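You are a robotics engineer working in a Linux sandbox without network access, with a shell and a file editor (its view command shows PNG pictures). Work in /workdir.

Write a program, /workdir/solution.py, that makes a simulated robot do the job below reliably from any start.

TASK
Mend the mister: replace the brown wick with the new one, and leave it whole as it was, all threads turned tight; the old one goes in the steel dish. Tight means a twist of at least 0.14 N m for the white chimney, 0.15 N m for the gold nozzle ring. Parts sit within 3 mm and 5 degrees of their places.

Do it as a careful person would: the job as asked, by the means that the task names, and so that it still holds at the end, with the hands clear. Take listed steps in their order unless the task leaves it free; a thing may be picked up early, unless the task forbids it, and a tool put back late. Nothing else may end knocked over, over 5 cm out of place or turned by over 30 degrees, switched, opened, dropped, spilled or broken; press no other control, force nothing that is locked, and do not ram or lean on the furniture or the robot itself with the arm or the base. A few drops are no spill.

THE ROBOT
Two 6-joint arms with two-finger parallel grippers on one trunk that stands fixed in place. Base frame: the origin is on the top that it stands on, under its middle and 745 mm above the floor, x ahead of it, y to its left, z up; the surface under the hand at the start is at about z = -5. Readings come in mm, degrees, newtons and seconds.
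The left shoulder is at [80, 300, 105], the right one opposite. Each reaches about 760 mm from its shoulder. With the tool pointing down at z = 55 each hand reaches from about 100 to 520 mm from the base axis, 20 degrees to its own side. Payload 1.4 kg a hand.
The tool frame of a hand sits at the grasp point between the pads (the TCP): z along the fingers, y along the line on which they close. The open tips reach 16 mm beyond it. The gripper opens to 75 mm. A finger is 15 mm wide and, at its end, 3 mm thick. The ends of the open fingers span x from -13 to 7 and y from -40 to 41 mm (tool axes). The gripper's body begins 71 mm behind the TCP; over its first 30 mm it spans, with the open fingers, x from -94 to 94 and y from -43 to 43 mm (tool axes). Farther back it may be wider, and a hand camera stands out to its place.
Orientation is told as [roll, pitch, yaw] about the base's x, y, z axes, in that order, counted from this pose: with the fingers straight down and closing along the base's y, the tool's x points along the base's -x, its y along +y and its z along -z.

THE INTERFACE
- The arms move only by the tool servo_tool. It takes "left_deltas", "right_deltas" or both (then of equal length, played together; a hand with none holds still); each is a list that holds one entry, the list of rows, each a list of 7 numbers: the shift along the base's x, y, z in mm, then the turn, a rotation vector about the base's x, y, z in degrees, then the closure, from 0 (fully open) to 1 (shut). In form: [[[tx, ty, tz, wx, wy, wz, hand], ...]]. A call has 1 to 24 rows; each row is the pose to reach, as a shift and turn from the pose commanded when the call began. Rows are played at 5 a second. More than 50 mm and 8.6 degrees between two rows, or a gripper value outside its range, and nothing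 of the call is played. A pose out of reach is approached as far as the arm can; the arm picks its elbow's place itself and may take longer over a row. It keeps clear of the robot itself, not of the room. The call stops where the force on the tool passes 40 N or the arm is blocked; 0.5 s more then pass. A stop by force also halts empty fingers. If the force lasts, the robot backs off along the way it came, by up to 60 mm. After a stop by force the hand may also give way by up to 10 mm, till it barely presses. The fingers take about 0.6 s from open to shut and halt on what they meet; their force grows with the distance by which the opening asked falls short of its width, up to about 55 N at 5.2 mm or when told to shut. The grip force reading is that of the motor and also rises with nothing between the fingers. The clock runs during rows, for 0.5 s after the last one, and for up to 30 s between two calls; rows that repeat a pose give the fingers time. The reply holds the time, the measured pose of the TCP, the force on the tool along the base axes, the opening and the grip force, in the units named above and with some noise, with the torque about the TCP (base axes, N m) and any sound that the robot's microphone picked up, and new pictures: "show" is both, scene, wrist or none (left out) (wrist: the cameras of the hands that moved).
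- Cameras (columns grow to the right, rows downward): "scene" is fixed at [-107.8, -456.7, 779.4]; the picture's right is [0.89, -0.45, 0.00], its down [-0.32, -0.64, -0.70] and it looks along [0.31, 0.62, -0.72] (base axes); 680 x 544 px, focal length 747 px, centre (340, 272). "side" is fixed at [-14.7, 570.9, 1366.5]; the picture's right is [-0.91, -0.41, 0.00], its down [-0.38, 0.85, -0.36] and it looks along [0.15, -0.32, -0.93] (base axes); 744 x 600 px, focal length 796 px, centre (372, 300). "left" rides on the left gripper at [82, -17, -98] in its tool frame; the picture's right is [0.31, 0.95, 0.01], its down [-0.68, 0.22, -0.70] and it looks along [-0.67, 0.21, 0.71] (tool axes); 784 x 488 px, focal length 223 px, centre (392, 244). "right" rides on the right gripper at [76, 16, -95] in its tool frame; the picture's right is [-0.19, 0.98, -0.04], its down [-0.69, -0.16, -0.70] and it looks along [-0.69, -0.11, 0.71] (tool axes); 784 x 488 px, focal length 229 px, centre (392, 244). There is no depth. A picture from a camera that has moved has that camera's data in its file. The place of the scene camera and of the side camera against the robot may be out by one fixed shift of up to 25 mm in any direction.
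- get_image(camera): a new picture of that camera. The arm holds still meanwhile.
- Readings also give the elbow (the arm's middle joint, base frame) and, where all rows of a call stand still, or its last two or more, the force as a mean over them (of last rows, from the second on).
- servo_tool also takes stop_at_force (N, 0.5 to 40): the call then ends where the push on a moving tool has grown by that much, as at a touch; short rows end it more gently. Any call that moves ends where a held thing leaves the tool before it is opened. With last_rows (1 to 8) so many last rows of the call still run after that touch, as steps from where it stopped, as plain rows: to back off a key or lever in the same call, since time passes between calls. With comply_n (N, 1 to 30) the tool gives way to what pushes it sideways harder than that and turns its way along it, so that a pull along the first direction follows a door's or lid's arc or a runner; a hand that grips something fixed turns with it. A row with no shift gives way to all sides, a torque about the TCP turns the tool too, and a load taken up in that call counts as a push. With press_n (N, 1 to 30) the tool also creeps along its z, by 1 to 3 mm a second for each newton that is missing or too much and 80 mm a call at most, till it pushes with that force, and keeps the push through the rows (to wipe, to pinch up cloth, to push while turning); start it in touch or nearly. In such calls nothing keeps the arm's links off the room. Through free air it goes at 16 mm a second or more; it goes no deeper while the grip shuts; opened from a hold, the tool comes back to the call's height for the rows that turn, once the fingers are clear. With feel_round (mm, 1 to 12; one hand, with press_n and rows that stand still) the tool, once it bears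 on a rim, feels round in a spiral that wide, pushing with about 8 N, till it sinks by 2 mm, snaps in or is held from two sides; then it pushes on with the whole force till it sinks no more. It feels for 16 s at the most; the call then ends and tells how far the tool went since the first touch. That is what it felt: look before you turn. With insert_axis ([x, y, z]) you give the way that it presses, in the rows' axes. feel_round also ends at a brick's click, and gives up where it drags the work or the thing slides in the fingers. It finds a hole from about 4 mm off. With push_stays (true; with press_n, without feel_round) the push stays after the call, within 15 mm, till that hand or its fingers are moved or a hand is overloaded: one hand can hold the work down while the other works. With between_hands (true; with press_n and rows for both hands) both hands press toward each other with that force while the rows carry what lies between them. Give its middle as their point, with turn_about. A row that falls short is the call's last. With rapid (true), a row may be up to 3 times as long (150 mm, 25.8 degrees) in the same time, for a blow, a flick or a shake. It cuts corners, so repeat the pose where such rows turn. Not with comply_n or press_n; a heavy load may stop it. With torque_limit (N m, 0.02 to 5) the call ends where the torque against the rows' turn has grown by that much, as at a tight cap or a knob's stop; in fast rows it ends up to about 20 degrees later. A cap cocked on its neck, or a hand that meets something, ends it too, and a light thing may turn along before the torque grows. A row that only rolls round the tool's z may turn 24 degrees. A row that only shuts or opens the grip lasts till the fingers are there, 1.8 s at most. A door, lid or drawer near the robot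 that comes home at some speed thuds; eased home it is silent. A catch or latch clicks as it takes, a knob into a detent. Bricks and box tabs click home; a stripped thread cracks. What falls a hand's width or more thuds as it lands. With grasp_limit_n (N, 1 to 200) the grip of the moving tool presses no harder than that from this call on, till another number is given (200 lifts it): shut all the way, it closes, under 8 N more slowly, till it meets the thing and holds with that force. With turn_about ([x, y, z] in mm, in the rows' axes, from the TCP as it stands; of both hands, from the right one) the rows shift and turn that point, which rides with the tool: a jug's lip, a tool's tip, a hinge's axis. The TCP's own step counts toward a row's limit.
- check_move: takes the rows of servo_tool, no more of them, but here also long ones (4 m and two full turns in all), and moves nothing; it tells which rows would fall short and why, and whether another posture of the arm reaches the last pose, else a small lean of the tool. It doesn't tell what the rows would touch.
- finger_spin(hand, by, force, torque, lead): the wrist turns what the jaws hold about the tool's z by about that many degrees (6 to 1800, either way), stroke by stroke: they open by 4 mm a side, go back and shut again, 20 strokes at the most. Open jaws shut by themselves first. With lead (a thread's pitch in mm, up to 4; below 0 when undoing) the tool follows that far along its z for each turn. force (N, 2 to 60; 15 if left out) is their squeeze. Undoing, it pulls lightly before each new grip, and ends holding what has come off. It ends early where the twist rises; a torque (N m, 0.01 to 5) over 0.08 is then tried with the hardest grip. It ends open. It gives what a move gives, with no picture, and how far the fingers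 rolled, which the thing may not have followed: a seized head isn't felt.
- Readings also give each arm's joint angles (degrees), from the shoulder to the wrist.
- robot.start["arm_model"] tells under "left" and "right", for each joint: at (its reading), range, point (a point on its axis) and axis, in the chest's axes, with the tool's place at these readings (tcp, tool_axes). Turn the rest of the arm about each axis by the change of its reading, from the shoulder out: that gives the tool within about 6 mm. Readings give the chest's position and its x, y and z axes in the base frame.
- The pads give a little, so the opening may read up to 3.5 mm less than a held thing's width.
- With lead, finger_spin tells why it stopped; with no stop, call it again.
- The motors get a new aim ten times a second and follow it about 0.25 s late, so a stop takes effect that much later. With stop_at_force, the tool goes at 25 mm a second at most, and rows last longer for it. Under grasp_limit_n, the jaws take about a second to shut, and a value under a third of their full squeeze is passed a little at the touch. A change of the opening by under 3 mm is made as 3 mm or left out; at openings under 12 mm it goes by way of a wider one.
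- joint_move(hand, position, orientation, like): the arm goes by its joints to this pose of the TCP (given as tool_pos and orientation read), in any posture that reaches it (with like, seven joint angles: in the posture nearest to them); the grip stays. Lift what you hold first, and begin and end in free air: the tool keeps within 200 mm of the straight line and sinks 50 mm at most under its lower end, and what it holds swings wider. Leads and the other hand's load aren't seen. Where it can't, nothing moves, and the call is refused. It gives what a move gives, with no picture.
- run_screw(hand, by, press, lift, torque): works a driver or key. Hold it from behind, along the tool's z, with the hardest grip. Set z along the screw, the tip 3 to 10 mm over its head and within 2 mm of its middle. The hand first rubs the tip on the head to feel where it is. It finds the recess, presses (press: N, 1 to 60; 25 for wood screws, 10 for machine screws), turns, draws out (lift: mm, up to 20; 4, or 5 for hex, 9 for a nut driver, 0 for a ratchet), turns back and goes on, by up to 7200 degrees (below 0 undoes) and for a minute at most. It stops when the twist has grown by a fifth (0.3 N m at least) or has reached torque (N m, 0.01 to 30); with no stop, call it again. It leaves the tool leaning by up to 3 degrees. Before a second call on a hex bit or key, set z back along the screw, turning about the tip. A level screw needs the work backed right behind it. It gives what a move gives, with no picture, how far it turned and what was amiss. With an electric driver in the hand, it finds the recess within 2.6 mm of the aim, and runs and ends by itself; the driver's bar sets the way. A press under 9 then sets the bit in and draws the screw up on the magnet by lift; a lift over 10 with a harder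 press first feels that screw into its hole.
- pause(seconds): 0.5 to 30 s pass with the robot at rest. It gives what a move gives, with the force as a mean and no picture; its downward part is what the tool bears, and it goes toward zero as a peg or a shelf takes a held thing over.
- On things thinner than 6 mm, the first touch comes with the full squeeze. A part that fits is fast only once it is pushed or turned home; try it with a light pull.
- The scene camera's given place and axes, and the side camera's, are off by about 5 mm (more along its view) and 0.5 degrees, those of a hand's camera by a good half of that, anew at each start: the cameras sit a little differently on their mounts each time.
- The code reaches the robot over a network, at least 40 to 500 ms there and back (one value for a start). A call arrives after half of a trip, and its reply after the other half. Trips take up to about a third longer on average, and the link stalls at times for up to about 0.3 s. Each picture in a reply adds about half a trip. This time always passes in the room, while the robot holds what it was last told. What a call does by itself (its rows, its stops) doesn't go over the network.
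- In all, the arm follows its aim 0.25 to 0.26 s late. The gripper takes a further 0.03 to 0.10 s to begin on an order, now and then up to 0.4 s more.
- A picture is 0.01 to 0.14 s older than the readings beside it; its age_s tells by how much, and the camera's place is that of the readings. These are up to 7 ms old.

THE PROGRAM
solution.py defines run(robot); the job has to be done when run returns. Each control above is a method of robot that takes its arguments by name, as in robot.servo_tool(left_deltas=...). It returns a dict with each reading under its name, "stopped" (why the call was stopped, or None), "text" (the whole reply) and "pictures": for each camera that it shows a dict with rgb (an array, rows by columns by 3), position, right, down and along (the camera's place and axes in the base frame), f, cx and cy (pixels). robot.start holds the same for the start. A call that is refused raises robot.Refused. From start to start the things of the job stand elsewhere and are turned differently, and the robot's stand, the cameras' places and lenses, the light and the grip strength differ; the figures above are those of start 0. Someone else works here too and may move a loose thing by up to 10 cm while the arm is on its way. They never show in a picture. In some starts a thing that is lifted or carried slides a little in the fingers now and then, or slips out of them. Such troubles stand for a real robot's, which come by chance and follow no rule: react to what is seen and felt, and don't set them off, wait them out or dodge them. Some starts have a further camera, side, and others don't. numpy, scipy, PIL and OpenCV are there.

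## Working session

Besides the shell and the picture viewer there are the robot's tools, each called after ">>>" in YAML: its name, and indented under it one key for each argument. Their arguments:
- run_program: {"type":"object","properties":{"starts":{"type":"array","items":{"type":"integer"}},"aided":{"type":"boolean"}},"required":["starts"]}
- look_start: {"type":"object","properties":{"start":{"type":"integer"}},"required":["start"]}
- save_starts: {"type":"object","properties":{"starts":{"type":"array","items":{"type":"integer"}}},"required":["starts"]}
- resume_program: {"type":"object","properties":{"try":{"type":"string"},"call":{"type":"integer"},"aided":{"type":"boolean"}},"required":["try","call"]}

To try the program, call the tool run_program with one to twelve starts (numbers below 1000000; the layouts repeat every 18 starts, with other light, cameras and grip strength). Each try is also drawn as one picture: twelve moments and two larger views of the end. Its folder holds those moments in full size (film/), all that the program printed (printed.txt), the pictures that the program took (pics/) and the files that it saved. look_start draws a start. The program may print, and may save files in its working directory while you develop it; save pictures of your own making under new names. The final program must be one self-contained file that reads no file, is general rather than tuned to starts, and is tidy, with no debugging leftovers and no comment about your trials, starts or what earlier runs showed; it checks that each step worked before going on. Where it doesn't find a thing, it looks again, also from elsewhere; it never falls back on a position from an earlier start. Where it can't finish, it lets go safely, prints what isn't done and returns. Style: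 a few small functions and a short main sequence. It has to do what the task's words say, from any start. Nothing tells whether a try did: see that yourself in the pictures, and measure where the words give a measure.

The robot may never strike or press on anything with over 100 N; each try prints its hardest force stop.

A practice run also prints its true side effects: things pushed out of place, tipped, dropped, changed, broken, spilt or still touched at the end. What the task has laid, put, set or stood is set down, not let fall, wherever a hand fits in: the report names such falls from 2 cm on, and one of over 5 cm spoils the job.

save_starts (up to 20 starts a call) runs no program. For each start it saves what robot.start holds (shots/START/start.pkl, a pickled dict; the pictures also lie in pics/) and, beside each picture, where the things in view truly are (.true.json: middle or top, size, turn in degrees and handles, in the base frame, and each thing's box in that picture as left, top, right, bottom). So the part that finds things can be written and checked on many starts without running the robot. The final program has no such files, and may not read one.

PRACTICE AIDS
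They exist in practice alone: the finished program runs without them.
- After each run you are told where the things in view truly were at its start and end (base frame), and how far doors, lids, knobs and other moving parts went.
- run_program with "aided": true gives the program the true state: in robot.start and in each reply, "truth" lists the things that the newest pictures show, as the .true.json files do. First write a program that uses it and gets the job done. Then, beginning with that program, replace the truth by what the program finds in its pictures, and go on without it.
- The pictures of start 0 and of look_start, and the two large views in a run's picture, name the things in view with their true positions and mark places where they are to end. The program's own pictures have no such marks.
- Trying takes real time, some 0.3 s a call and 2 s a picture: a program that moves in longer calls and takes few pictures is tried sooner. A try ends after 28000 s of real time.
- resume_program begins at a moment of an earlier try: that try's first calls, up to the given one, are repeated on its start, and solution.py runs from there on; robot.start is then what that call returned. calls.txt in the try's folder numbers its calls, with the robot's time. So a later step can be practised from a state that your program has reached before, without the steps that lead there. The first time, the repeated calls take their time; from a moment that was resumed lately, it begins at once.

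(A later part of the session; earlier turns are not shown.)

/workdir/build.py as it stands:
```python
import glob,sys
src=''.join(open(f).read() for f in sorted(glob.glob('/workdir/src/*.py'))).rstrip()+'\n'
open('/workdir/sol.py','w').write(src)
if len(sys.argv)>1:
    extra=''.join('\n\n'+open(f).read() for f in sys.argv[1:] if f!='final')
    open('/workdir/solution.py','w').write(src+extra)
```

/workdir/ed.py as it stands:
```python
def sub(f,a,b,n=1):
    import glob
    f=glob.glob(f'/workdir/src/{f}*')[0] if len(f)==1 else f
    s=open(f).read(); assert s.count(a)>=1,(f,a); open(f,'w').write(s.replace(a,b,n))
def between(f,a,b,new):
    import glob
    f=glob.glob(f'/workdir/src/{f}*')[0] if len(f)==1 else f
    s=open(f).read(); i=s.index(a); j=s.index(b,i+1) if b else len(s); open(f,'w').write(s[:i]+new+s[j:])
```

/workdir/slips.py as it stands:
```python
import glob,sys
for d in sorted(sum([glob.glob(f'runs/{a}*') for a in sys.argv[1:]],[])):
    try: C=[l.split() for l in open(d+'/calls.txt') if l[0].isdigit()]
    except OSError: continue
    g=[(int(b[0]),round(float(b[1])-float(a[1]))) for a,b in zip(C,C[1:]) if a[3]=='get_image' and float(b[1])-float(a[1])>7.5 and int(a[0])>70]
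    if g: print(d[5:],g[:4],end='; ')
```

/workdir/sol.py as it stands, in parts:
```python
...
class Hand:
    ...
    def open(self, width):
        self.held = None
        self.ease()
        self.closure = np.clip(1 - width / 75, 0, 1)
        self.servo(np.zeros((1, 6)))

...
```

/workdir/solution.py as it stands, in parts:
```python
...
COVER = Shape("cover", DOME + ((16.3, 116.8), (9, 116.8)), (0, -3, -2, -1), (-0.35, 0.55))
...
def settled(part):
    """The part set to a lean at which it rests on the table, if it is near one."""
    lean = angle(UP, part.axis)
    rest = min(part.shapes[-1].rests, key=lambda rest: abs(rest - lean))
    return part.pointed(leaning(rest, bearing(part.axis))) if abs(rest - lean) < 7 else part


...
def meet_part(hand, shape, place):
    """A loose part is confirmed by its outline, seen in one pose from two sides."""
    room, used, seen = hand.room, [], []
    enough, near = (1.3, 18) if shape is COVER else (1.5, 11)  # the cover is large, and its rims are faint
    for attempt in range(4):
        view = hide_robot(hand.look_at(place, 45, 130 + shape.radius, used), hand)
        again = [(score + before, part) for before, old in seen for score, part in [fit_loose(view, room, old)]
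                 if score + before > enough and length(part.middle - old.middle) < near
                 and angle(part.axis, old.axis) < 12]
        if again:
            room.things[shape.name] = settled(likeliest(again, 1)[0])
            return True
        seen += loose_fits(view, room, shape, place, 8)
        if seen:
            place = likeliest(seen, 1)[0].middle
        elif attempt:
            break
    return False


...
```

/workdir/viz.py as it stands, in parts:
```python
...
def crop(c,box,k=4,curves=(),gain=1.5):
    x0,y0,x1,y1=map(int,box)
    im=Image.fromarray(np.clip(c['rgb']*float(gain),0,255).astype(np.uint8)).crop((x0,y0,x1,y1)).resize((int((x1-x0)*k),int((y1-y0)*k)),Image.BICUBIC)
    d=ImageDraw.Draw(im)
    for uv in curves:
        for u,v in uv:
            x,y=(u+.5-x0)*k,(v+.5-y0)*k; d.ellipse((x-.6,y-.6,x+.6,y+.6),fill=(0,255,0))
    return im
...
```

```bash
cd /workdir && head -30 runs/059_start210/dbg.txt | cut -c1-170; for r in 057_start25 057_start213; do echo == $r; grep -n "FORCED\|meet_part\|FAILED\|Failed" runs/$r/dbg.txt | tail -8 | cut -c1-150; done
```

```text
   4  1148    loose_fits n3 at [164. -28.   8.] 0.63 [125. -32.  54.] t5 w103 | T[ 98. -36.  41.] t5 y159.0
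   4  1148    loose_fits n3 at [116. -20.   8.] 0.74 [110. -41.  43.] t7 w86; 0.63 [123. -32.  54.] t5 w91 | T[ 98. -36.  41.] t5 y159.0
   7  1177    loose_fits n8 at [110. -41.  43.] 0.60 [110. -41.  45.] t7 w77 | T[ 98. -36.  41.] t5 y159.0
  10  1188    loose_fits n8 at [110. -41.  45.]  | T[ 98. -36.  41.] t5 y159.0
  13  1198    loose_fits n8 at [110. -41.  45.]  | T[ 98. -36.  41.] t5 y159.0
  16  1206    loose_fits n8 at [110. -41.  45.]  | T[ 98. -36.  41.] t5 y159.0
  16  1206    meet_part False  T[ 98. -36.  41.] t5 y159.0
  18  1216       ! None | left hand out of reach, approached as far as the arm can: row 5 (row 5: joint 6 at its end (1 is at the shoulder); short by 8.0 mm and 6.0 degre
  29  1275    loose_fits n3 at [ 88. -43.   8.] 0.77 [110. -41.  41.] t7 w91; 0.59 [107. -38.  45.] t10 w94 | T[ 98. -36.  41.] t5 y159.0
  32  1290    loose_fits n8 at [110. -41.  41.] 0.64 [109. -40.  44.] t6 w76 | T[ 98. -36.  41.] t5 y159.0
  35  1301    loose_fits n8 at [109. -40.  44.] 0.57 [111. -39.  41.] t6 w87 | T[ 98. -36.  41.] t5 y159.0
  38  1309    loose_fits n8 at [109. -40.  44.]  | T[ 98. -36.  41.] t5 y159.0
  42  1326    loose_fits n8 at [109. -40.  44.] 0.57 [106. -42.  45.] t12 w128 | T[ 98. -36.  41.] t5 y159.0
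  42  1326    meet_part False  T[ 98. -36.  41.] t5 y159.0
  55  1406    loose_fits n3 at [127.  30.  -0.] 0.59 [126. -14.  64.] t4 w102 | T[ 98. -36.  41.] t5 y159.0
  58  1419    loose_fits n8 at [126. -14.  64.] 0.67 [111. -38.  42.] t6 w88 | T[ 98. -36.  41.] t5 y159.0
  61  1432    loose_fits n8 at [111. -38.  42.]  | T[ 98. -36.  41.] t5 y159.0
  64  1445    loose_fits n8 at [111. -38.  42.] 0.56 [110. -39.  45.] t7 w80 | T[ 98. -36.  41.] t5 y159.0
  67  1455    meet_part True [103. -42.  43.] t8 w137 T[ 98. -36.  41.] t5 y159.0
  70  1459    fit_thing cover r20 0.66 moved None at [102.5 -41.6  42.9] T[ 98. -36.  41.] t5 y159.0
  70  1459    fit_thing cover r130 0.93 moved None at [102.5 -41.6  42.9] T[ 98. -36.  41.] t5 y159.0
  70  1459    fit_thing cover r20 0.66 moved 13.6 at [110.9 -39.9  45.5] T[ 98. -36.  41.] t5 y159.0
  70  1459    survey False cover [102.5 -41.6  42.9] T[ 98. -36.  41.] t5 y159.0
  74  1466    fit_thing cover r0 0.67 moved 9.6 at [108.3 -40.8  44.2] T[ 98. -36.  41.] t5 y159.0
  76  1470    reach_for q [ 82.  -4. 120.  33.  93.   8.] tilt 25 gap 34
  77  1470    fit_thing cover r0 0.73 moved 2.2 at [109.7 -40.9  43.3] T[ 98. -36.  41.] t5 y159.0
  79  1473    clasp True F[0.4 1.9 1.3] Tz0.01 w33.9 miss [ 3.9  1.5 -0.9]
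  80  1476    pull_off True 
  80  1476 find_again mister
  83  1482    fit_thing mister r20 0.68 moved None at [165.4  69.2  30.5] T[154.  74.  30.] t0 y-161.0
== 057_start25
139: 429   712    meet_part True [288. 251.  11.] t180 w-117 T[307. 241.  15.] t159 y-150.0 old
156: 469   782    meet_part True [231.  27.  12.] t90 w169 T[232.  20.  12.] t88 y-108.0
221: 664  1054 FORCED cover 8 12
232: 693  1205    meet_part False  T[469. 100.  39.] t136 y-131.0
233: 702  1282 give_up FAILED ^^^
243:    search(shape.name, look_round(hand, [], targets, 270), propose, lambda spot: meet_part(hand, shape, spot))
246:    raise Failed(f"the {name} was not found")
247:<run_path>.Failed: the cover was not found
== 057_start213
97: 294   538 FORCED mist head 5 32
102: 312   588    meet_part False  T[410.  74.   4.] t90 y-5.0
106: 332   663    meet_part True [418.  73.   3.] t90 w85 T[410.  74.   4.] t90 y-5.0
172: 527   960 give_up FAILED Traceback (most recent call last):
177:    raise Failed(f"the {shape.name} does not sit")
178:<run_path>.Failed: the mist head does not sit
```

```bash
cd /workdir && diff -r src src_v10; sed -n 97,172p runs/057_start213/dbg.txt | cut -c1-170 | head -50
```

```text
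diff -r src/f_find.py src_v10/f_find.py
97,98c97
<     mistaken = length(body.middle - guess.middle) > 40 and hand.room.distance(body.middle, [name, "stand"]) <= 0
<     if share > least and not mistaken:
---
>     if share > least:
345,346c344
<     near = abs(rest - lean) < min(7, 160 / part.shapes[-1].radius)
<     return part.pointed(leaning(rest, bearing(part.axis))) if near else part
---
>     return part.pointed(leaning(rest, bearing(part.axis))) if abs(rest - lean) < 7 else part
diff -r src/g_job.py src_v10/g_job.py
129c129
<     lies, least = not things[name].stands, 0.42 if name == COVER.name else FOUND
---
>     lies = not things[name].stands
131c131
<         if fit_thing(hand.view(), hand, name, unsure_top=name == "mister" and grip.press, least=least) is None:
---
>         if fit_thing(hand.view(), hand, name, unsure_top=name == "mister" and grip.press) is None:
 294   538 FORCED mist head 5 32
 294   538 find_dropped SLIP mist head at [232.7 165.9 135.5]
 306   572    loose_fits n3 at [388.  88.   5.] 0.72 [408.  86.  13.] t90 w76 | T[410.  74.   4.] t90 y-5.0
 309   581    loose_fits n8 at [408.  86.  13.]  | T[410.  74.   4.] t90 y-5.0
 312   588    loose_fits n8 at [408.  86.  13.]  | T[410.  74.   4.] t90 y-5.0
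 312   588    meet_part False  T[410.  74.   4.] t90 y-5.0
 323   635    loose_fits n3 at [386.  86.   5.] 0.74 [397.  80.  17.] t26 w-4; 0.71 [400.  78.  13.] t87 w-17 | T[410.  74.   4.] t90 y-5.0
 326   649    loose_fits n8 at [397.  80.  17.] 0.73 [413.  73.   3.] t88 w85; 0.60 [409.  78.  13.] t76 w-6 | T[410.  74.   4.] t90 y-5.0
 329   656    loose_fits n8 at [413.  73.   3.] 0.85 [410.  74.  10.] t91 w-94; 0.73 [404.  76.  10.] t87 w86 | T[410.  74.   4.] t90 y-5.0
 332   663    meet_part True [418.  73.   3.] t90 w85 T[410.  74.   4.] t90 y-5.0
 335   667    fit_thing chimney r20 0.83 moved 1.8 at [225.3 286.2  34.1] T[216. 283.  31.] t0 y-85.0
 338   670    fit_thing cover r20 0.84 moved 2.8 at [301.3 179.7  29.9] T[293. 179.  29.] t0 y-24.0
 338   670    survey False cover [303.9 178.9  30.7] T[293. 179.  29.] t0 y-24.0 chimney [225.5 285.5  32.5] T[216. 283.  31.] t0 y-85.0
 342   677    fit_thing mister r0 0.78 moved 2.2 at [149.8  98.1  27.2] T[144.  98.  22.] t0 y-9.0
 343   680    reach_for q [ 73. -28. 137.  45. 106.  29.] tilt 30 gap 49
 344   680    fit_thing mister r0 0.62 moved 2.3 at [151.8  97.6  26.4] T[144.  98.  22.] t0 y-9.0
 346   684    clasp True F[-1.   1.   3.4] Tz0.02 w9.0 miss [ 4.7  0.1 -0.6]
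 347   688    pull_off True 
 351   695    fit_dish True at [283.5 472.5  17.8]: 0.63 [289.5 469.5  17.8] 81 [162 102] T[280. 475.   1.] t0 y-100.0
 352   695    fit_held old wick [0.58, 0.99] tool [13.6  0.4 36.9] ax [-29.3  -0.6] world [329.6 384.9 105.1] T[318. 380. 108.] t8 y84.0
 356   711    fit_dish True at [289.5 469.5  17.8]: 0.38 [292.5 484.5  17.8] 81 [138 102] T[280. 475.   1.] t0 y-100.0
 359   718    fit_dish True at [292.5 484.5  17.8]: 0.44 [295.5 478.5  17.8] 81 [150 102] T[280. 475.   1.] t0 y-100.0
 367   730    lower 6.6(0.2)+0 3.6(0.9)+1 3.2(1.4)+0 1.0(0.6)+0 -2.1(0.3)-2 -3.9(0.8)-0 -5.9(0.6)+1
 372   738    wick_in_dish True [(0.35, -45), (0.35, -37)] T[296. 483.  -1.] t90 y14.0
 375   741    fit_thing chimney r20 0.81 moved 4.2 at [222.  285.8  34.6] T[216. 283.  31.] t0 y-85.0
 378   744    fit_thing cover r20 0.72 moved 4.4 at [299.5 179.1  30.9] T[293. 179.  29.] t0 y-24.0
 378   744    survey False cover [303.9 178.9  30.7] T[293. 179.  29.] t0 y-24.0 chimney [225.5 285.5  32.5] T[216. 283.  31.] t0 y-85.0
 382   751    fit_thing stand r0 0.91 moved 1.9 at [132.1 -96.4  41.3] T[127. -95.  34.] t0 y147.0
 385   755    reach_for q [ 78.  11. 104.  34.  84. -10.] tilt 30 gap 62
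 386   755    fit_thing stand r0 0.93 moved 2.3 at [133.2 -98.2  40.3] T[127. -95.  34.] t0 y147.0
 392   763    clasp True F[ 0.8 -1.3  0. ] Tz0.00 w8.8 miss [3.8 0.1 1.5]
 393   766    pull_off True 
 393   766 aim 0.0 [0. 0. 0.]
 396   770    fit_held new wick [0.91, 0.88] tool [13.8  0.2 34.7] ax [-28.8   0.3] world [150.7  95.8 109.4] T[140.  95. 105.] t2 y-164.0
 396   770    fit_thing mister r0 0.81 moved 1.2 at [151.7  98.2  27.4] T[144.  98.  22.] t0 y-9.0
 399   773    fit_held new wick [0.91, 0.89] tool [13.6  0.2 34.9] ax [-28.8   0.5] world [152.1  98.3 101.8] T[142.  98.  98.] t2 y-164.0
 399   773    fit_thing mister r0 0.80 moved 1.0 at [150.8  98.   27.5] T[144.  98.  22.] t0 y-9.0
 410   786    lower 0.8(0.3)+1 -1.1(1.0)+1 -2.9(1.6)+0 -4.8(0.7)+2 -6.5(0.6)+0 -9.0(1.1)+0 -11.6(0.2)+1 -13.7(0.9)+1 -15.7(0.5)+2
 411   787    shut F[ 0.8 -1.5  1.7] Tz-0.02 w8.8
 424   802    lower 35.3(0.7)-0 33.5(0.5)+2 31.1(0.7)+3 28.3(0.8)+2 26.8(0.9)+2 23.2(0.5)+2 16.2(0.8)+2 7.0(0.3)+10 4.8(1.4)+10 3.1(1.3)+9 0.6(1.3)+6 -2.3(1.4)+7 -2.1(1.2
 431   810    sits new wick True [0.74, 0.86] off [ 0.4 -0.1  0.5] lean 1.9
 434   814    fit_thing chimney r20 0.87 moved 4.6 at [223.6 281.6  34.2] T[216. 283.  31.] t0 y-85.0
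 437   817    fit_thing cover r20 0.72 moved 5.1 at [299.4 181.2  30.8] T[293. 179.  29.] t0 y-24.0
 437   817    survey False cover [303.9 178.9  30.7] T[293. 179.  29.] t0 y-24.0 chimney [225.5 285.5  32.5] T[216. 283.  31.] t0 y-85.0
 441   822    fit_thing chimney r20 0.82 moved 3.1 at [223.  284.   33.5] T[216. 283.  31.] t0 y-85.0
 444   825    fit_thing cover r20 0.78 moved 5.2 at [298.9 177.4  30.9] T[293. 179.  29.] t0 y-24.0
 444   825    survey False cover [303.9 178.9  30.7] T[293. 179.  29.] t0 y-24.0 chimney [225.5 285.5  32.5] T[216. 283.  31.] t0 y-85.0
 446   829 call_in right
 451   838    fit_offsets 1 0.79 off [ 0.3 -0.2 -0.6 -1.6  0.6 -0.5] at [154.   96.1  28.8] s 1.029 misfit 0.0 T[144.  98.  22.] t0 y-9.0 s 1.038
 454   845    fit_offsets 2 0.78 off [ 0.3  0.4 -1.4 -1.5  0.8 -1.4] at [155.3  99.4  29. ] s 1.029 misfit 1.0 T[144.  98.  22.] t0 y-9.0 s 1.038
```

```bash
cd /workdir && python3 - <<'E'
from ed import *
sub('f','(1.3, 18) if shape is COVER','(1.2, 18) if shape is COVER')
sub('f','''    """The part set to a lean at which it rests on the table, if it is near one."""''','''    """The part set to a lean at which it rests on the table, if it is near one; a wide part has to be nearer."""''')
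E
python3 build.py final && awk 'length>120' solution.py; python3 -m pyflakes solution.py 2>/dev/null; python3 -c "import solution" && cp solution.py solution_060.py && cp -r src src_v11 && grep -n "truth\|open(\|pickle\|print(" solution.py; wc solution.py
```

```text
756:    def open(self, width):
1540:    hand.open(grip_width(thing) + (12 if hand.balked else 26))
1611:    hand.open(min(hand.width + 24, 75))
1756:    hand.open(hand.width + 10)
2068:        print(f"Stopped: {trouble}. Not done: {', '.join(undone)}.")
 2069 12253 96194 solution.py
```

>>> run_program:
  starts: [216,217,218,219,220,221]

```text
start 216: the program ran to its end; ended at 1154 s after 697 calls; force stops 0; side effects: none; picture: runs/060_start216/film.png
truly, at the start (base frame, mm): mister tank middle [179.0, 45.0, 25.0], turned -55.0 degrees; new wick middle [131.0, -126.0, 36.0], turned 101.0 degrees; wooden cover middle [179.0, 45.0, 76.0], turned -55.0 degrees; white chimney middle [179.0, 45.0, 83.0], turned -55.0 degrees; gold nozzle ring middle [179.0, 45.0, 119.0], turned -55.0 degrees; mist dish top [289.0, 498.0, -1.0], turned -84.0 degrees; mister leaflet middle [515.0, 155.0, 128.0], turned -93.0 degrees; steel dish middle [289.0, 498.0, 6.0], turned -84.0 degrees; wick stand middle [112.0, -118.0, 11.0], turned -109.0 degrees
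truly, at the end (base frame, mm): mister tank middle [178.0, 44.0, 25.0], turned -59.0 degrees; new wick middle [178.0, 44.0, 39.0], turned 114.0 degrees; wooden cover middle [177.0, 44.0, 76.0], turned -76.0 degrees; white chimney middle [178.0, 44.0, 83.0], turned -85.0 degrees; gold nozzle ring middle [178.0, 44.0, 119.0], turned -153.0 degrees; brown wick middle [298.0, 503.0, 4.0], turned 7.0 degrees; mist dish top [290.0, 499.0, -1.0], turned -84.0 degrees; mister leaflet middle [515.0, 155.0, 128.0], turned -93.0 degrees; wick stand middle [112.0, -118.0, 11.0], turned -109.0 degrees; steel dish middle [290.0, 499.0, 6.0], turned -84.0 degrees

start 217: the program ran to its end; ended at 1098 s after 693 calls; force stops 0; side effects: none; picture: runs/060_start217/film.png
truly, at the start (base frame, mm): mister tank middle [295.0, 314.0, 31.0], turned -177.0 degrees; new wick middle [-22.0, 198.0, 44.0], turned 163.0 degrees; wooden cover middle [295.0, 314.0, 89.0], turned -177.0 degrees; white chimney middle [295.0, 314.0, 97.0], turned -177.0 degrees; gold nozzle ring middle [295.0, 314.0, 138.0], turned -177.0 degrees; mist dish top [574.0, 295.0, 0.0], turned -151.0 degrees; mister leaflet middle [351.0, -59.0, 129.0], turned -151.0 degrees; steel dish middle [574.0, 295.0, 7.0], turned -151.0 degrees
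truly, at the end (base frame, mm): mister tank middle [294.0, 313.0, 31.0], turned -178.0 degrees; new wick middle [294.0, 313.0, 47.0], turned -99.0 degrees; wooden cover middle [293.0, 312.0, 89.0], turned -117.0 degrees; white chimney middle [294.0, 313.0, 97.0], turned -176.0 degrees; gold nozzle ring middle [294.0, 313.0, 138.0], turned -68.0 degrees; brown wick middle [584.0, 296.0, 6.0], turned -48.0 degrees; mist dish top [574.0, 295.0, 0.0], turned -151.0 degrees; mister leaflet middle [351.0, -59.0, 129.0], turned -151.0 degrees; steel dish middle [574.0, 295.0, 7.0], turned -151.0 degrees

start 218: the program ran to its end; ended at 1301 s after 718 calls; force stops 0; side effects: none; picture: runs/060_start218/film.png
truly, at the start (base frame, mm): mister tank middle [339.0, 163.0, 28.0], turned -130.0 degrees; new wick middle [207.0, 206.0, 39.0], turned -117.0 degrees; wooden cover middle [339.0, 163.0, 80.0], turned -130.0 degrees; white chimney middle [339.0, 163.0, 88.0], turned -130.0 degrees; gold nozzle ring middle [339.0, 163.0, 125.0], turned -130.0 degrees; mist dish top [746.0, 62.0, 0.0], turned 162.0 degrees; mister leaflet middle [459.0, -159.0, 129.0], turned 175.0 degrees; wick stand middle [180.0, 214.0, 12.0], turned -143.0 degrees; steel dish middle [746.0, 62.0, 7.0], turned 162.0 degrees
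truly, at the end (base frame, mm): mister tank middle [336.0, 159.0, 28.0], turned -134.0 degrees; wooden cover middle [337.0, 159.0, 80.0], turned -162.0 degrees; white chimney middle [336.0, 159.0, 88.0], turned -101.0 degrees; gold nozzle ring middle [336.0, 159.0, 125.0], turned 2.0 degrees; brown wick middle [741.0, 36.0, 5.0], turned -79.0 degrees; mist dish top [750.0, 62.0, 0.0], turned 162.0 degrees; mister leaflet middle [459.0, -159.0, 129.0], turned 175.0 degrees; wick stand middle [180.0, 214.0, 12.0], turned -143.0 degrees

start 219: the program ran to its end; ended at 1163 s after 695 calls; force stops 0; side effects: none; picture: runs/060_start219/film.png
truly, at the start (base frame, mm): mister tank middle [202.0, 157.0, 32.0], turned -68.0 degrees; new wick middle [151.0, -194.0, 45.0], turned 158.0 degrees; wooden cover middle [202.0, 157.0, 90.0], turned -68.0 degrees; white chimney middle [202.0, 157.0, 98.0], turned -68.0 degrees; gold nozzle ring middle [202.0, 157.0, 139.0], turned -68.0 degrees; mist dish top [171.0, 442.0, 3.0], turned -81.0 degrees; mister leaflet middle [431.0, 157.0, 131.0], turned -92.0 degrees; steel dish middle [171.0, 442.0, 10.0], turned -81.0 degrees; wick stand middle [170.0, -186.0, 16.0], turned -79.0 degrees
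truly, at the end (base frame, mm): mister tank middle [204.0, 157.0, 32.0], turned -69.0 degrees; new wick middle [204.0, 157.0, 48.0], turned 127.0 degrees; wooden cover middle [204.0, 156.0, 90.0], turned -94.0 degrees; white chimney middle [204.0, 157.0, 98.0], turned -122.0 degrees; gold nozzle ring middle [204.0, 157.0, 139.0], turned -72.0 degrees; brown wick middle [173.0, 438.0, 8.0], turned -169.0 degrees; mist dish top [171.0, 444.0, 3.0], turned -81.0 degrees; wick stand middle [170.0, -186.0, 16.0], turned -79.0 degrees; mister leaflet middle [431.0, 157.0, 131.0], turned -92.0 degrees; steel dish middle [171.0, 444.0, 10.0], turned -81.0 degrees

start 220: the program ran to its end; ended at 1184 s after 744 calls; force stops 0; side effects: none; picture: runs/060_start220/film.png
truly, at the start (base frame, mm): mister tank middle [140.0, -49.0, 30.0], turned -86.0 degrees; new wick middle [213.0, -210.0, 43.0], turned -36.0 degrees; wooden cover middle [140.0, -49.0, 86.0], turned -86.0 degrees; white chimney middle [140.0, -49.0, 93.0], turned -86.0 degrees; gold nozzle ring middle [140.0, -49.0, 132.0], turned -86.0 degrees; mist dish top [184.0, 400.0, 2.0], turned -99.0 degrees; mister leaflet middle [487.0, 91.0, 130.0], turned -101.0 degrees; wick stand middle [198.0, -227.0, 15.0], turned -95.0 degrees; steel dish middle [184.0, 400.0, 8.0], turned -99.0 degrees
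truly, at the end (base frame, mm): mister tank middle [143.0, -50.0, 30.0], turned -90.0 degrees; new wick middle [143.0, -51.0, 46.0], turned 82.0 degrees; wooden cover middle [143.0, -51.0, 86.0], turned -76.0 degrees; white chimney middle [143.0, -50.0, 93.0], turned -118.0 degrees; gold nozzle ring middle [143.0, -50.0, 132.0], turned -152.0 degrees; brown wick middle [192.0, 409.0, 7.0], turned 3.0 degrees; mist dish top [184.0, 403.0, 2.0], turned -99.0 degrees; mister leaflet middle [487.0, 91.0, 130.0], turned -101.0 degrees; wick stand middle [198.0, -227.0, 15.0], turned -95.0 degrees; steel dish middle [184.0, 403.0, 8.0], turned -99.0 degrees

start 221: the program ran to its end; ended at 1243 s after 699 calls; force stops 0; side effects: none; picture: runs/060_start221/film.png
truly, at the start (base frame, mm): mister tank middle [375.0, 241.0, 31.0], turned 149.0 degrees; new wick middle [162.0, 167.0, 43.0], turned -164.0 degrees; wooden cover middle [375.0, 241.0, 84.0], turned 149.0 degrees; white chimney middle [375.0, 241.0, 91.0], turned 149.0 degrees; gold nozzle ring middle [375.0, 241.0, 129.0], turned 149.0 degrees; mist dish top [735.0, 180.0, 4.0], turned 171.0 degrees; mister leaflet middle [454.0, -116.0, 133.0], turned 174.0 degrees; wick stand middle [150.0, 150.0, 16.0], turned -160.0 degrees; steel dish middle [735.0, 180.0, 11.0], turned 171.0 degrees
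truly, at the end (base frame, mm): mister tank middle [373.0, 241.0, 31.0], turned 147.0 degrees; new wick middle [374.0, 241.0, 46.0], turned 173.0 degrees; wooden cover middle [374.0, 241.0, 84.0], turned 141.0 degrees; white chimney middle [373.0, 241.0, 91.0], turned 63.0 degrees; gold nozzle ring middle [373.0, 241.0, 129.0], turned -2.0 degrees; brown wick middle [730.0, 148.0, 9.0], turned -83.0 degrees; mist dish top [737.0, 180.0, 4.0], turned 171.0 degrees; mister leaflet middle [454.0, -116.0, 133.0], turned 174.0 degrees; wick stand middle [150.0, 150.0, 16.0], turned -160.0 degrees
```

```bash
cd /workdir && cmp solution.py solution_060.py && echo same; cat t9.py | cut -c1-220; python3 slips.py 060; cat runs/060_start*/printed.txt | head
```

```text
same
import glob,json,sys,numpy as np
from PIL import Image,ImageDraw
for k,run in enumerate(sys.argv[1:]):
    F=[f for f in sorted(glob.glob(f'runs/{run}/pics/*.png')) if '/000_' not in f]; keep=[];last=None
    for f in F[12:]:
        j=json.load(open(f[:-3]+'json')); p=np.array(next(v for a,v in j.items() if 'pos' in a),float); p*=1000 if np.abs(p).max()<3 else 1
        if last is None or np.linalg.norm(p-last)>45: keep.append(f)
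        last=p
    W,H,C=160,100,8; M=Image.new('RGB',(W*C,H*(-(-len(keep)//C))))
    for i,f in enumerate(keep):
        im=Image.open(f).convert('RGB').resize((W,H),Image.LANCZOS).point(lambda x:min(255,int(x*1.5))); ImageDraw.Draw(im).text((2,2),f.split('/')[-1][:5],fill='yellow'); M.paste(im,(i%C*W,i//C*H))
    M.save(f'm{k+1}.png'); print(run,len(keep))
```

View /workdir/runs/060_start218/film.png

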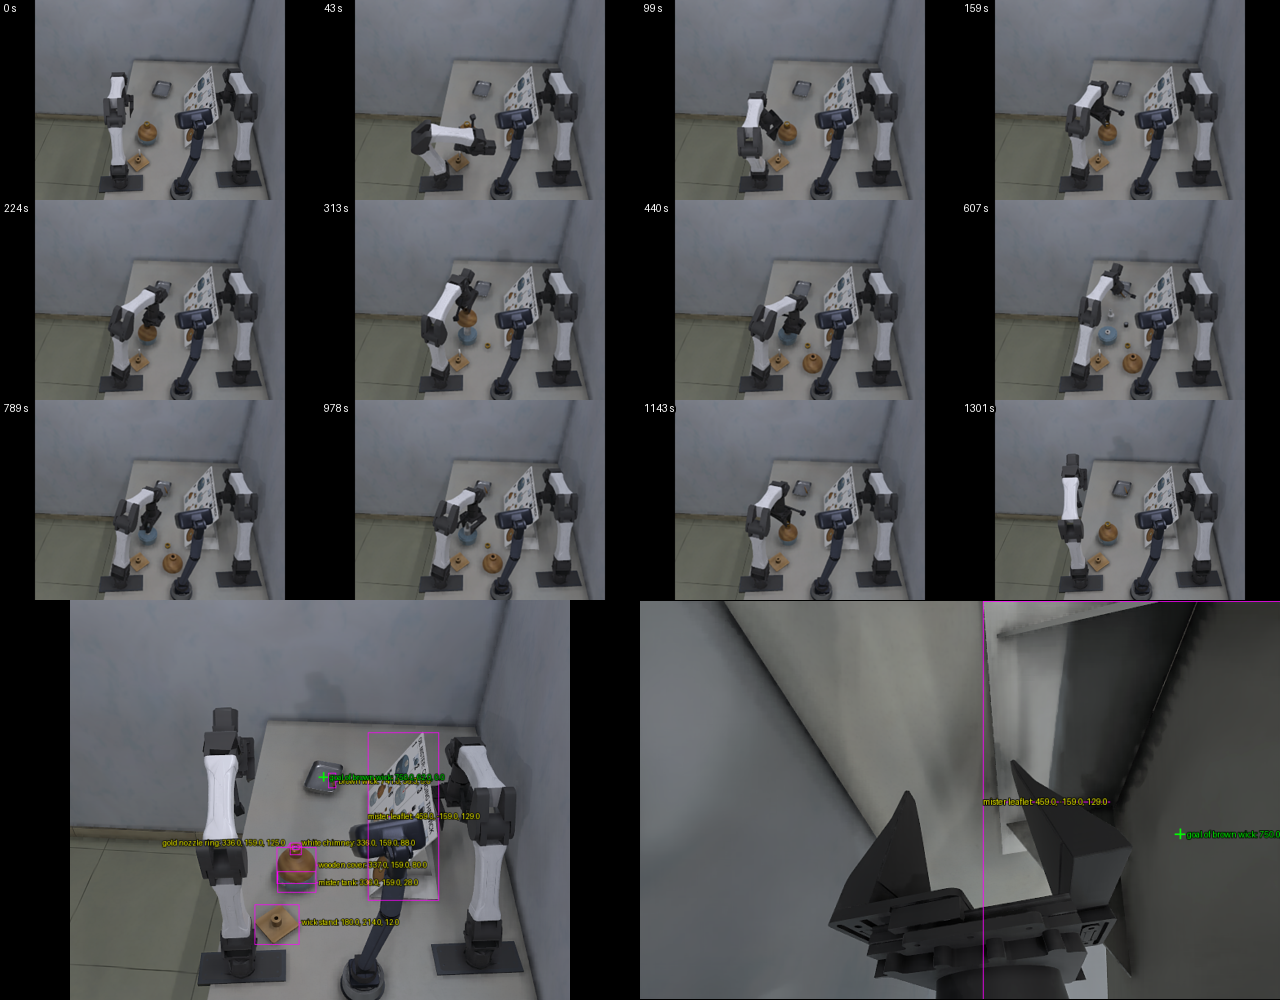

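>>> run_program:
  starts: [222,223,224,225,227,228]

```text
start 222: the program ran to its end; ended at 1461 s after 755 calls; force stops 0; side effects: none; picture: runs/061_start222/film.png
truly, at the start (base frame, mm): mister tank middle [152.0, 42.0, 27.0], turned -130.0 degrees; new wick middle [36.0, -112.0, 39.0], turned -177.0 degrees; wooden cover middle [152.0, 42.0, 81.0], turned -130.0 degrees; white chimney middle [152.0, 42.0, 88.0], turned -130.0 degrees; gold nozzle ring middle [152.0, 42.0, 127.0], turned -130.0 degrees; mist dish top [249.0, 414.0, -2.0], turned -106.0 degrees; steel dish middle [249.0, 414.0, 5.0], turned -106.0 degrees; mister leaflet middle [472.0, 64.0, 127.0], turned -113.0 degrees; wick stand middle [50.0, -127.0, 11.0], turned -86.0 degrees
truly, at the end (base frame, mm): mister tank middle [152.0, 42.0, 27.0], turned -130.0 degrees; new wick middle [152.0, 43.0, 42.0], turned 102.0 degrees; wooden cover middle [152.0, 43.0, 81.0], turned -99.0 degrees; white chimney middle [152.0, 42.0, 89.0], turned 139.0 degrees; gold nozzle ring middle [152.0, 42.0, 127.0], turned 52.0 degrees; mist dish top [249.0, 414.0, -2.0], turned -106.0 degrees; mister leaflet middle [472.0, 64.0, 127.0], turned -113.0 degrees; steel dish middle [249.0, 414.0, 5.0], turned -106.0 degrees

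start 223: the program ran to its end; ended at 1240 s after 720 calls; force stops 0; side effects: none; picture: runs/061_start223/film.png
truly, at the start (base frame, mm): mister tank middle [349.0, 330.0, 31.0], turned 177.0 degrees; new wick middle [137.0, 166.0, 43.0], turned -106.0 degrees; wooden cover middle [349.0, 330.0, 85.0], turned 177.0 degrees; white chimney middle [349.0, 330.0, 92.0], turned 177.0 degrees; gold nozzle ring middle [349.0, 330.0, 130.0], turned 177.0 degrees; mist dish top [647.0, 317.0, 3.0], turned -179.0 degrees; mister leaflet middle [479.0, -58.0, 132.0], turned -155.0 degrees; steel dish middle [647.0, 317.0, 10.0], turned -179.0 degrees; wick stand middle [132.0, 148.0, 15.0], turned -135.0 degrees
truly, at the end (base frame, mm): mister tank middle [348.0, 327.0, 31.0], turned 172.0 degrees; new wick middle [348.0, 327.0, 46.0], turned -101.0 degrees; wooden cover middle [347.0, 327.0, 85.0], turned 165.0 degrees; white chimney middle [348.0, 327.0, 92.0], turned -161.0 degrees; gold nozzle ring middle [348.0, 327.0, 130.0], turned 124.0 degrees; brown wick middle [649.0, 294.0, 8.0], turned 126.0 degrees; mist dish top [648.0, 317.0, 3.0], turned -179.0 degrees; mister leaflet middle [479.0, -58.0, 132.0], turned -155.0 degrees; steel dish middle [648.0, 317.0, 10.0], turned -179.0 degrees; wick stand middle [132.0, 148.0, 15.0], turned -135.0 degrees

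start 224: the program ran to its end; ended at 1485 s after 833 calls; force stops 0; side effects: none; picture: runs/061_start224/film.png
truly, at the start (base frame, mm): mister tank middle [112.0, 81.0, 28.0], turned -130.0 degrees; new wick middle [-39.0, -88.0, 39.0], turned 15.0 degrees; wooden cover middle [112.0, 81.0, 81.0], turned -130.0 degrees; white chimney middle [112.0, 81.0, 88.0], turned -130.0 degrees; gold nozzle ring middle [112.0, 81.0, 126.0], turned -130.0 degrees; mist dish top [211.0, 494.0, 0.0], turned -133.0 degrees; steel dish middle [211.0, 494.0, 7.0], turned -133.0 degrees; mister leaflet middle [314.0, 3.0, 129.0], turned -117.0 degrees; wick stand middle [-43.0, -111.0, 12.0], turned -106.0 degrees
truly, at the end (base frame, mm): mister tank middle [111.0, 83.0, 28.0], turned -130.0 degrees; new wick middle [112.0, 83.0, 42.0], turned 27.0 degrees; wooden cover middle [112.0, 83.0, 81.0], turned -130.0 degrees; white chimney middle [111.0, 83.0, 88.0], turned -20.0 degrees; gold nozzle ring middle [111.0, 83.0, 126.0], turned -8.0 degrees; brown wick middle [209.0, 491.0, 5.0], turned -163.0 degrees; mist dish top [211.0, 494.0, 0.0], turned -133.0 degrees; mister leaflet middle [314.0, 3.0, 129.0], turned -117.0 degrees; steel dish middle [211.0, 494.0, 7.0], turned -133.0 degrees

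start 225: the program ran to its end; ended at 1213 s after 703 calls; force stops 0; side effects: none; picture: runs/061_start225/film.png
truly, at the start (base frame, mm): mister tank middle [186.0, 173.0, 27.0], turned -41.0 degrees; new wick middle [103.0, -129.0, 40.0], turned -66.0 degrees; wooden cover middle [186.0, 173.0, 85.0], turned -41.0 degrees; white chimney middle [186.0, 173.0, 93.0], turned -41.0 degrees; gold nozzle ring middle [186.0, 173.0, 134.0], turned -41.0 degrees; mist dish top [214.0, 432.0, -3.0], turned -144.0 degrees; mister leaflet middle [485.0, 108.0, 125.0], turned -116.0 degrees; steel dish middle [214.0, 432.0, 4.0], turned -144.0 degrees; wick stand middle [121.0, -152.0, 10.0], turned -100.0 degrees
truly, at the end (base frame, mm): mister tank middle [181.0, 171.0, 27.0], turned -45.0 degrees; new wick middle [182.0, 172.0, 43.0], turned 51.0 degrees; wooden cover middle [181.0, 171.0, 85.0], turned -90.0 degrees; white chimney middle [181.0, 171.0, 93.0], turned -122.0 degrees; gold nozzle ring middle [181.0, 171.0, 134.0], turned -139.0 degrees; brown wick middle [225.0, 431.0, 2.0], turned 163.0 degrees; mist dish top [215.0, 435.0, -3.0], turned -144.0 degrees; mister leaflet middle [485.0, 108.0, 125.0], turned -116.0 degrees; wick stand middle [121.0, -152.0, 10.0], turned -100.0 degrees; steel dish middle [215.0, 435.0, 4.0], turned -144.0 degrees

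start 227: the program ran to its end; ended at 1241 s after 899 calls; force stops 0; side effects: none; picture: runs/061_start227/film.png
truly, at the start (base frame, mm): mister tank middle [193.0, 202.0, 27.0], turned -145.0 degrees; new wick middle [26.0, 136.0, 39.0], turned -176.0 degrees; wooden cover middle [193.0, 202.0, 81.0], turned -145.0 degrees; white chimney middle [193.0, 202.0, 88.0], turned -145.0 degrees; gold nozzle ring middle [193.0, 202.0, 126.0], turned -145.0 degrees; mist dish top [628.0, 164.0, -1.0], turned -169.0 degrees; mister leaflet middle [376.0, -90.0, 128.0], turned -176.0 degrees; steel dish middle [628.0, 164.0, 6.0], turned -169.0 degrees; wick stand middle [11.0, 118.0, 12.0], turned -160.0 degrees
truly, at the end (base frame, mm): mister tank middle [197.0, 214.0, 27.0], turned -139.0 degrees; new wick middle [197.0, 214.0, 42.0], turned 25.0 degrees; wooden cover middle [197.0, 214.0, 81.0], turned -127.0 degrees; white chimney middle [197.0, 214.0, 88.0], turned 123.0 degrees; gold nozzle ring middle [197.0, 214.0, 126.0], turned 9.0 degrees; brown wick middle [627.0, 164.0, 4.0], turned -83.0 degrees; mist dish top [630.0, 164.0, -1.0], turned -170.0 degrees; mister leaflet middle [376.0, -90.0, 128.0], turned -176.0 degrees; steel dish middle [630.0, 164.0, 6.0], turned -170.0 degrees

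start 228: the program ran to its end; ended at 1098 s after 690 calls; force stops 0; side effects: none; picture: runs/061_start228/film.png
truly, at the start (base frame, mm): mister tank middle [145.0, 75.0, 30.0], turned -155.0 degrees; new wick middle [89.0, -102.0, 41.0], turned 114.0 degrees; wooden cover middle [145.0, 75.0, 82.0], turned -155.0 degrees; white chimney middle [145.0, 75.0, 89.0], turned -155.0 degrees; gold nozzle ring middle [145.0, 75.0, 126.0], turned -155.0 degrees; mist dish top [168.0, 553.0, 2.0], turned -57.0 degrees; mister leaflet middle [450.0, 201.0, 131.0], turned -97.0 degrees; steel dish middle [168.0, 553.0, 9.0], turned -57.0 degrees; wick stand middle [105.0, -120.0, 15.0], turned -81.0 degrees
truly, at the end (base frame, mm): mister tank middle [142.0, 74.0, 30.0], turned -156.0 degrees; new wick middle [142.0, 75.0, 44.0], turned 144.0 degrees; wooden cover middle [142.0, 75.0, 82.0], turned -144.0 degrees; white chimney middle [142.0, 74.0, 89.0], turned 21.0 degrees; gold nozzle ring middle [142.0, 74.0, 126.0], turned 152.0 degrees; brown wick middle [164.0, 561.0, 7.0], turned -161.0 degrees; mist dish top [168.0, 553.0, 2.0], turned -57.0 degrees; mister leaflet middle [450.0, 201.0, 131.0], turned -97.0 degrees; wick stand middle [105.0, -120.0, 15.0], turned -81.0 degrees; steel dish middle [168.0, 553.0, 9.0], turned -57.0 degrees
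```

```bash
cd /workdir; python3 slips.py 060; python3 slips.py 061; cat slips.py | cut -c1-200; cat runs/061_start*/printed.txt; python3 t9.py 060_start218 061_start222 055_start214
```

```text
061_start222 [(272, 10), (426, 8)]; 061_start224 [(279, 14), (468, 8)]; import glob,sys
for d in sorted(sum([glob.glob(f'runs/{a}*') for a in sys.argv[1:]],[])):
    try: C=[l.split() for l in open(d+'/calls.txt') if l[0].isdigit()]
    except OSError: continue
    g=[(int(b[0]),round(float(b[1])-float(a[1]))) for a,b in zip(C,C[1:]) if a[3]=='get_image' and float(b[1])-float(a[1])>7.5 and int(a[0])>70]
    if g: print(d[5:],g[:4],end='; ')
060_start218 46
061_start222 61
055_start214 55
```

View /workdir/m1.png

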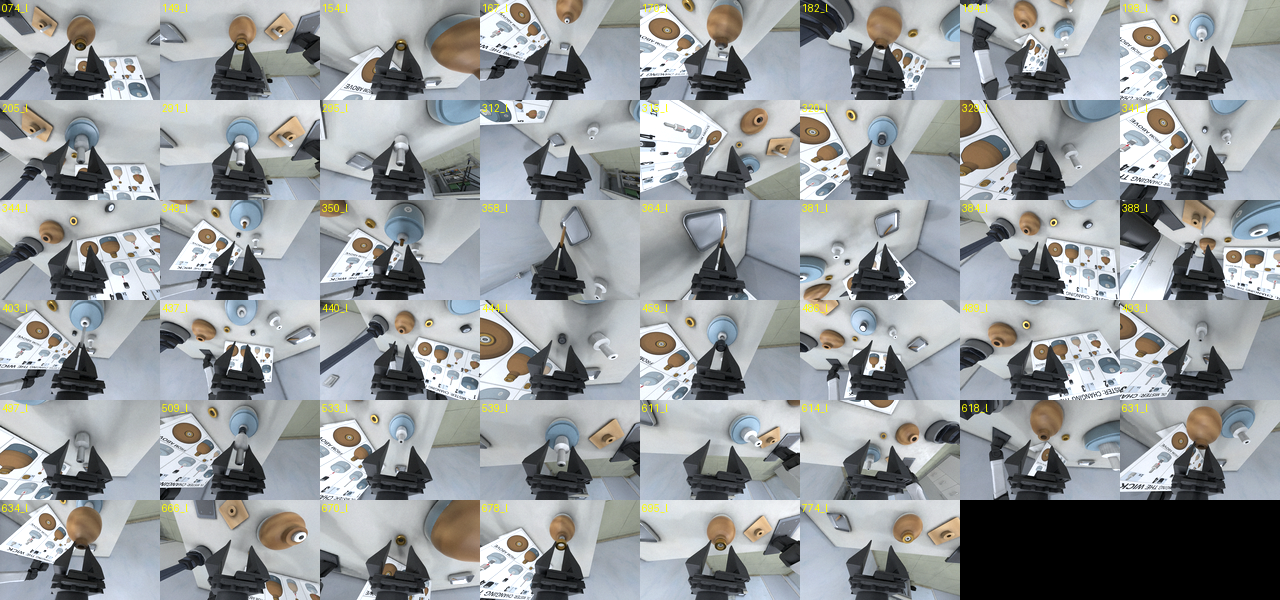

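View /workdir/m2.png

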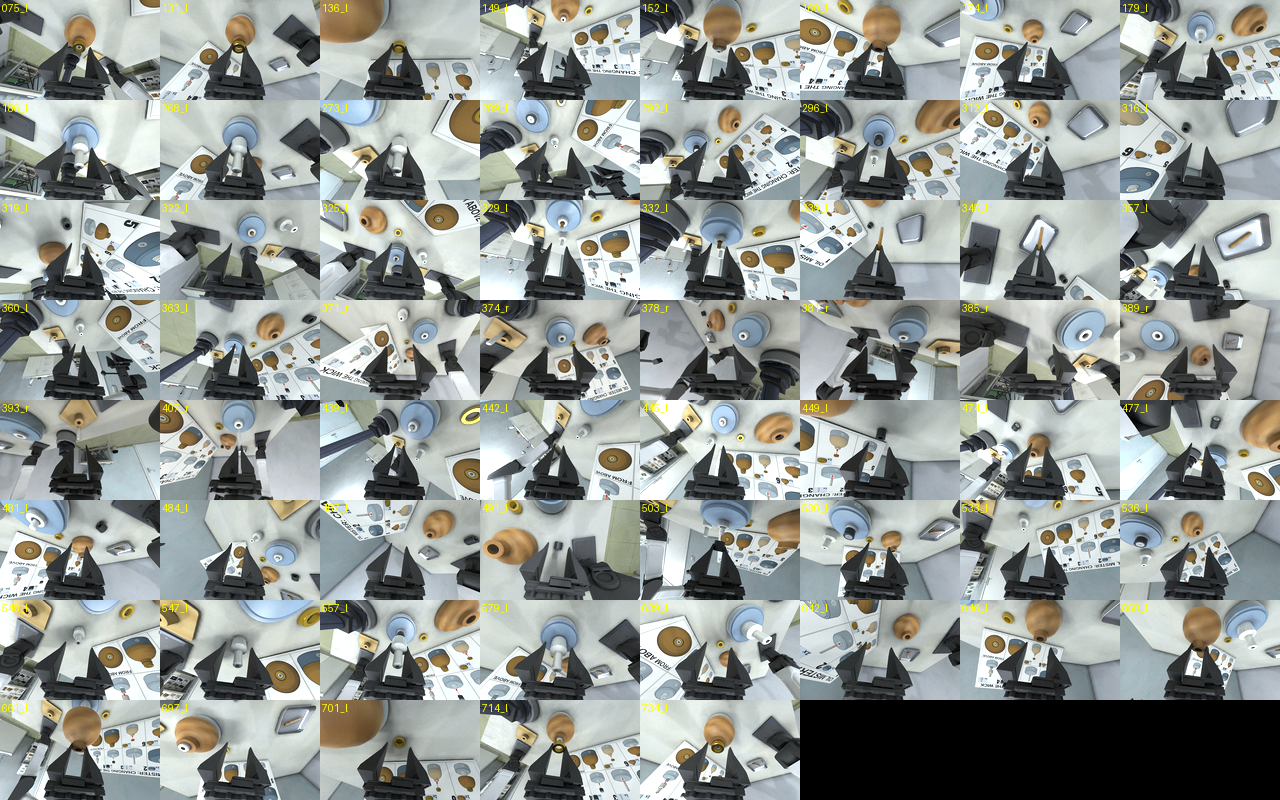

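View /workdir/m3.png

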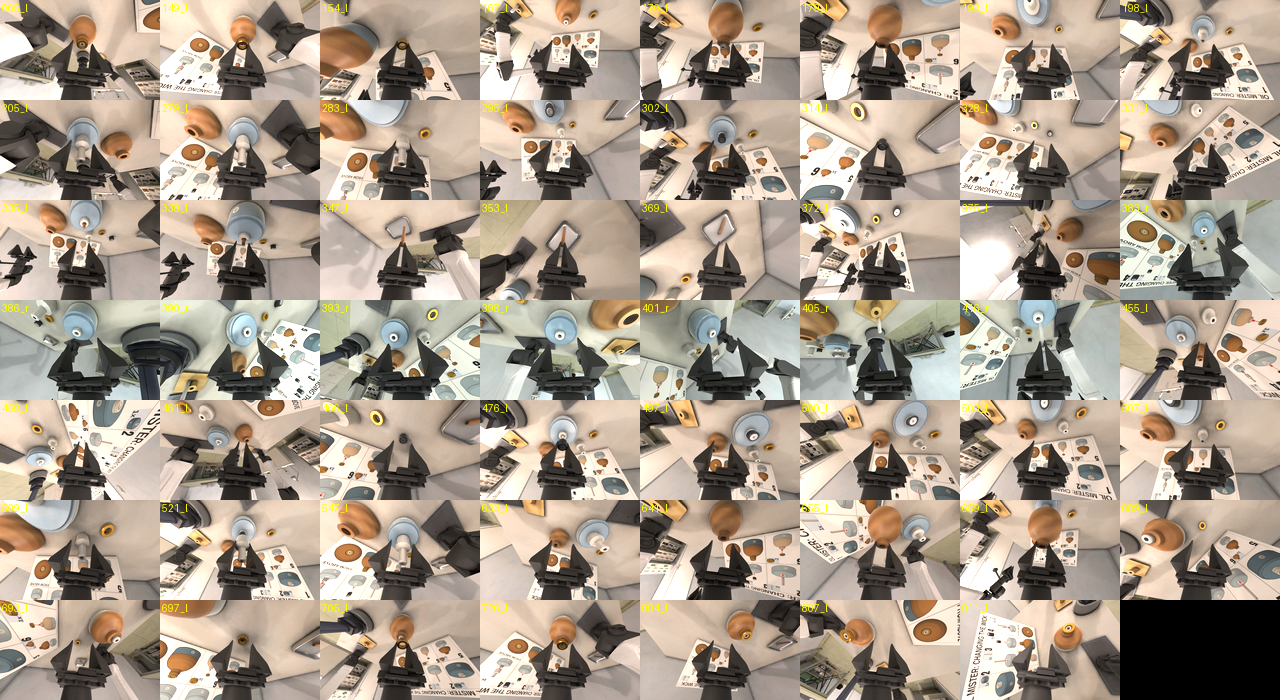

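```bash
cd /workdir && python3 t9.py 061_start224 && python3 - <<'E'
from PIL import Image,ImageDraw
R='runs/061_start222/pics/'
B=[('296_left',(300,20,520,240)),('316_left',(250,0,470,220)),('491_left',(270,100,490,320)),('503_left',(280,20,500,240)),('530_left',(130,0,350,220)),('536_left',(0,0,240,240))]
M=Image.new('RGB',(6*260,260))
for i,(f,b) in enumerate(B):
    im=Image.open(R+f+'.png').convert('RGB').crop(b).resize((260,260),Image.LANCZOS).point(lambda x:min(255,int(255*(x/170)**.75)));ImageDraw.Draw(im).text((2,2),f,fill='red');M.paste(im,(260*i,0))
M.save('m2.png')
E
```

```text
061_start224 61
```

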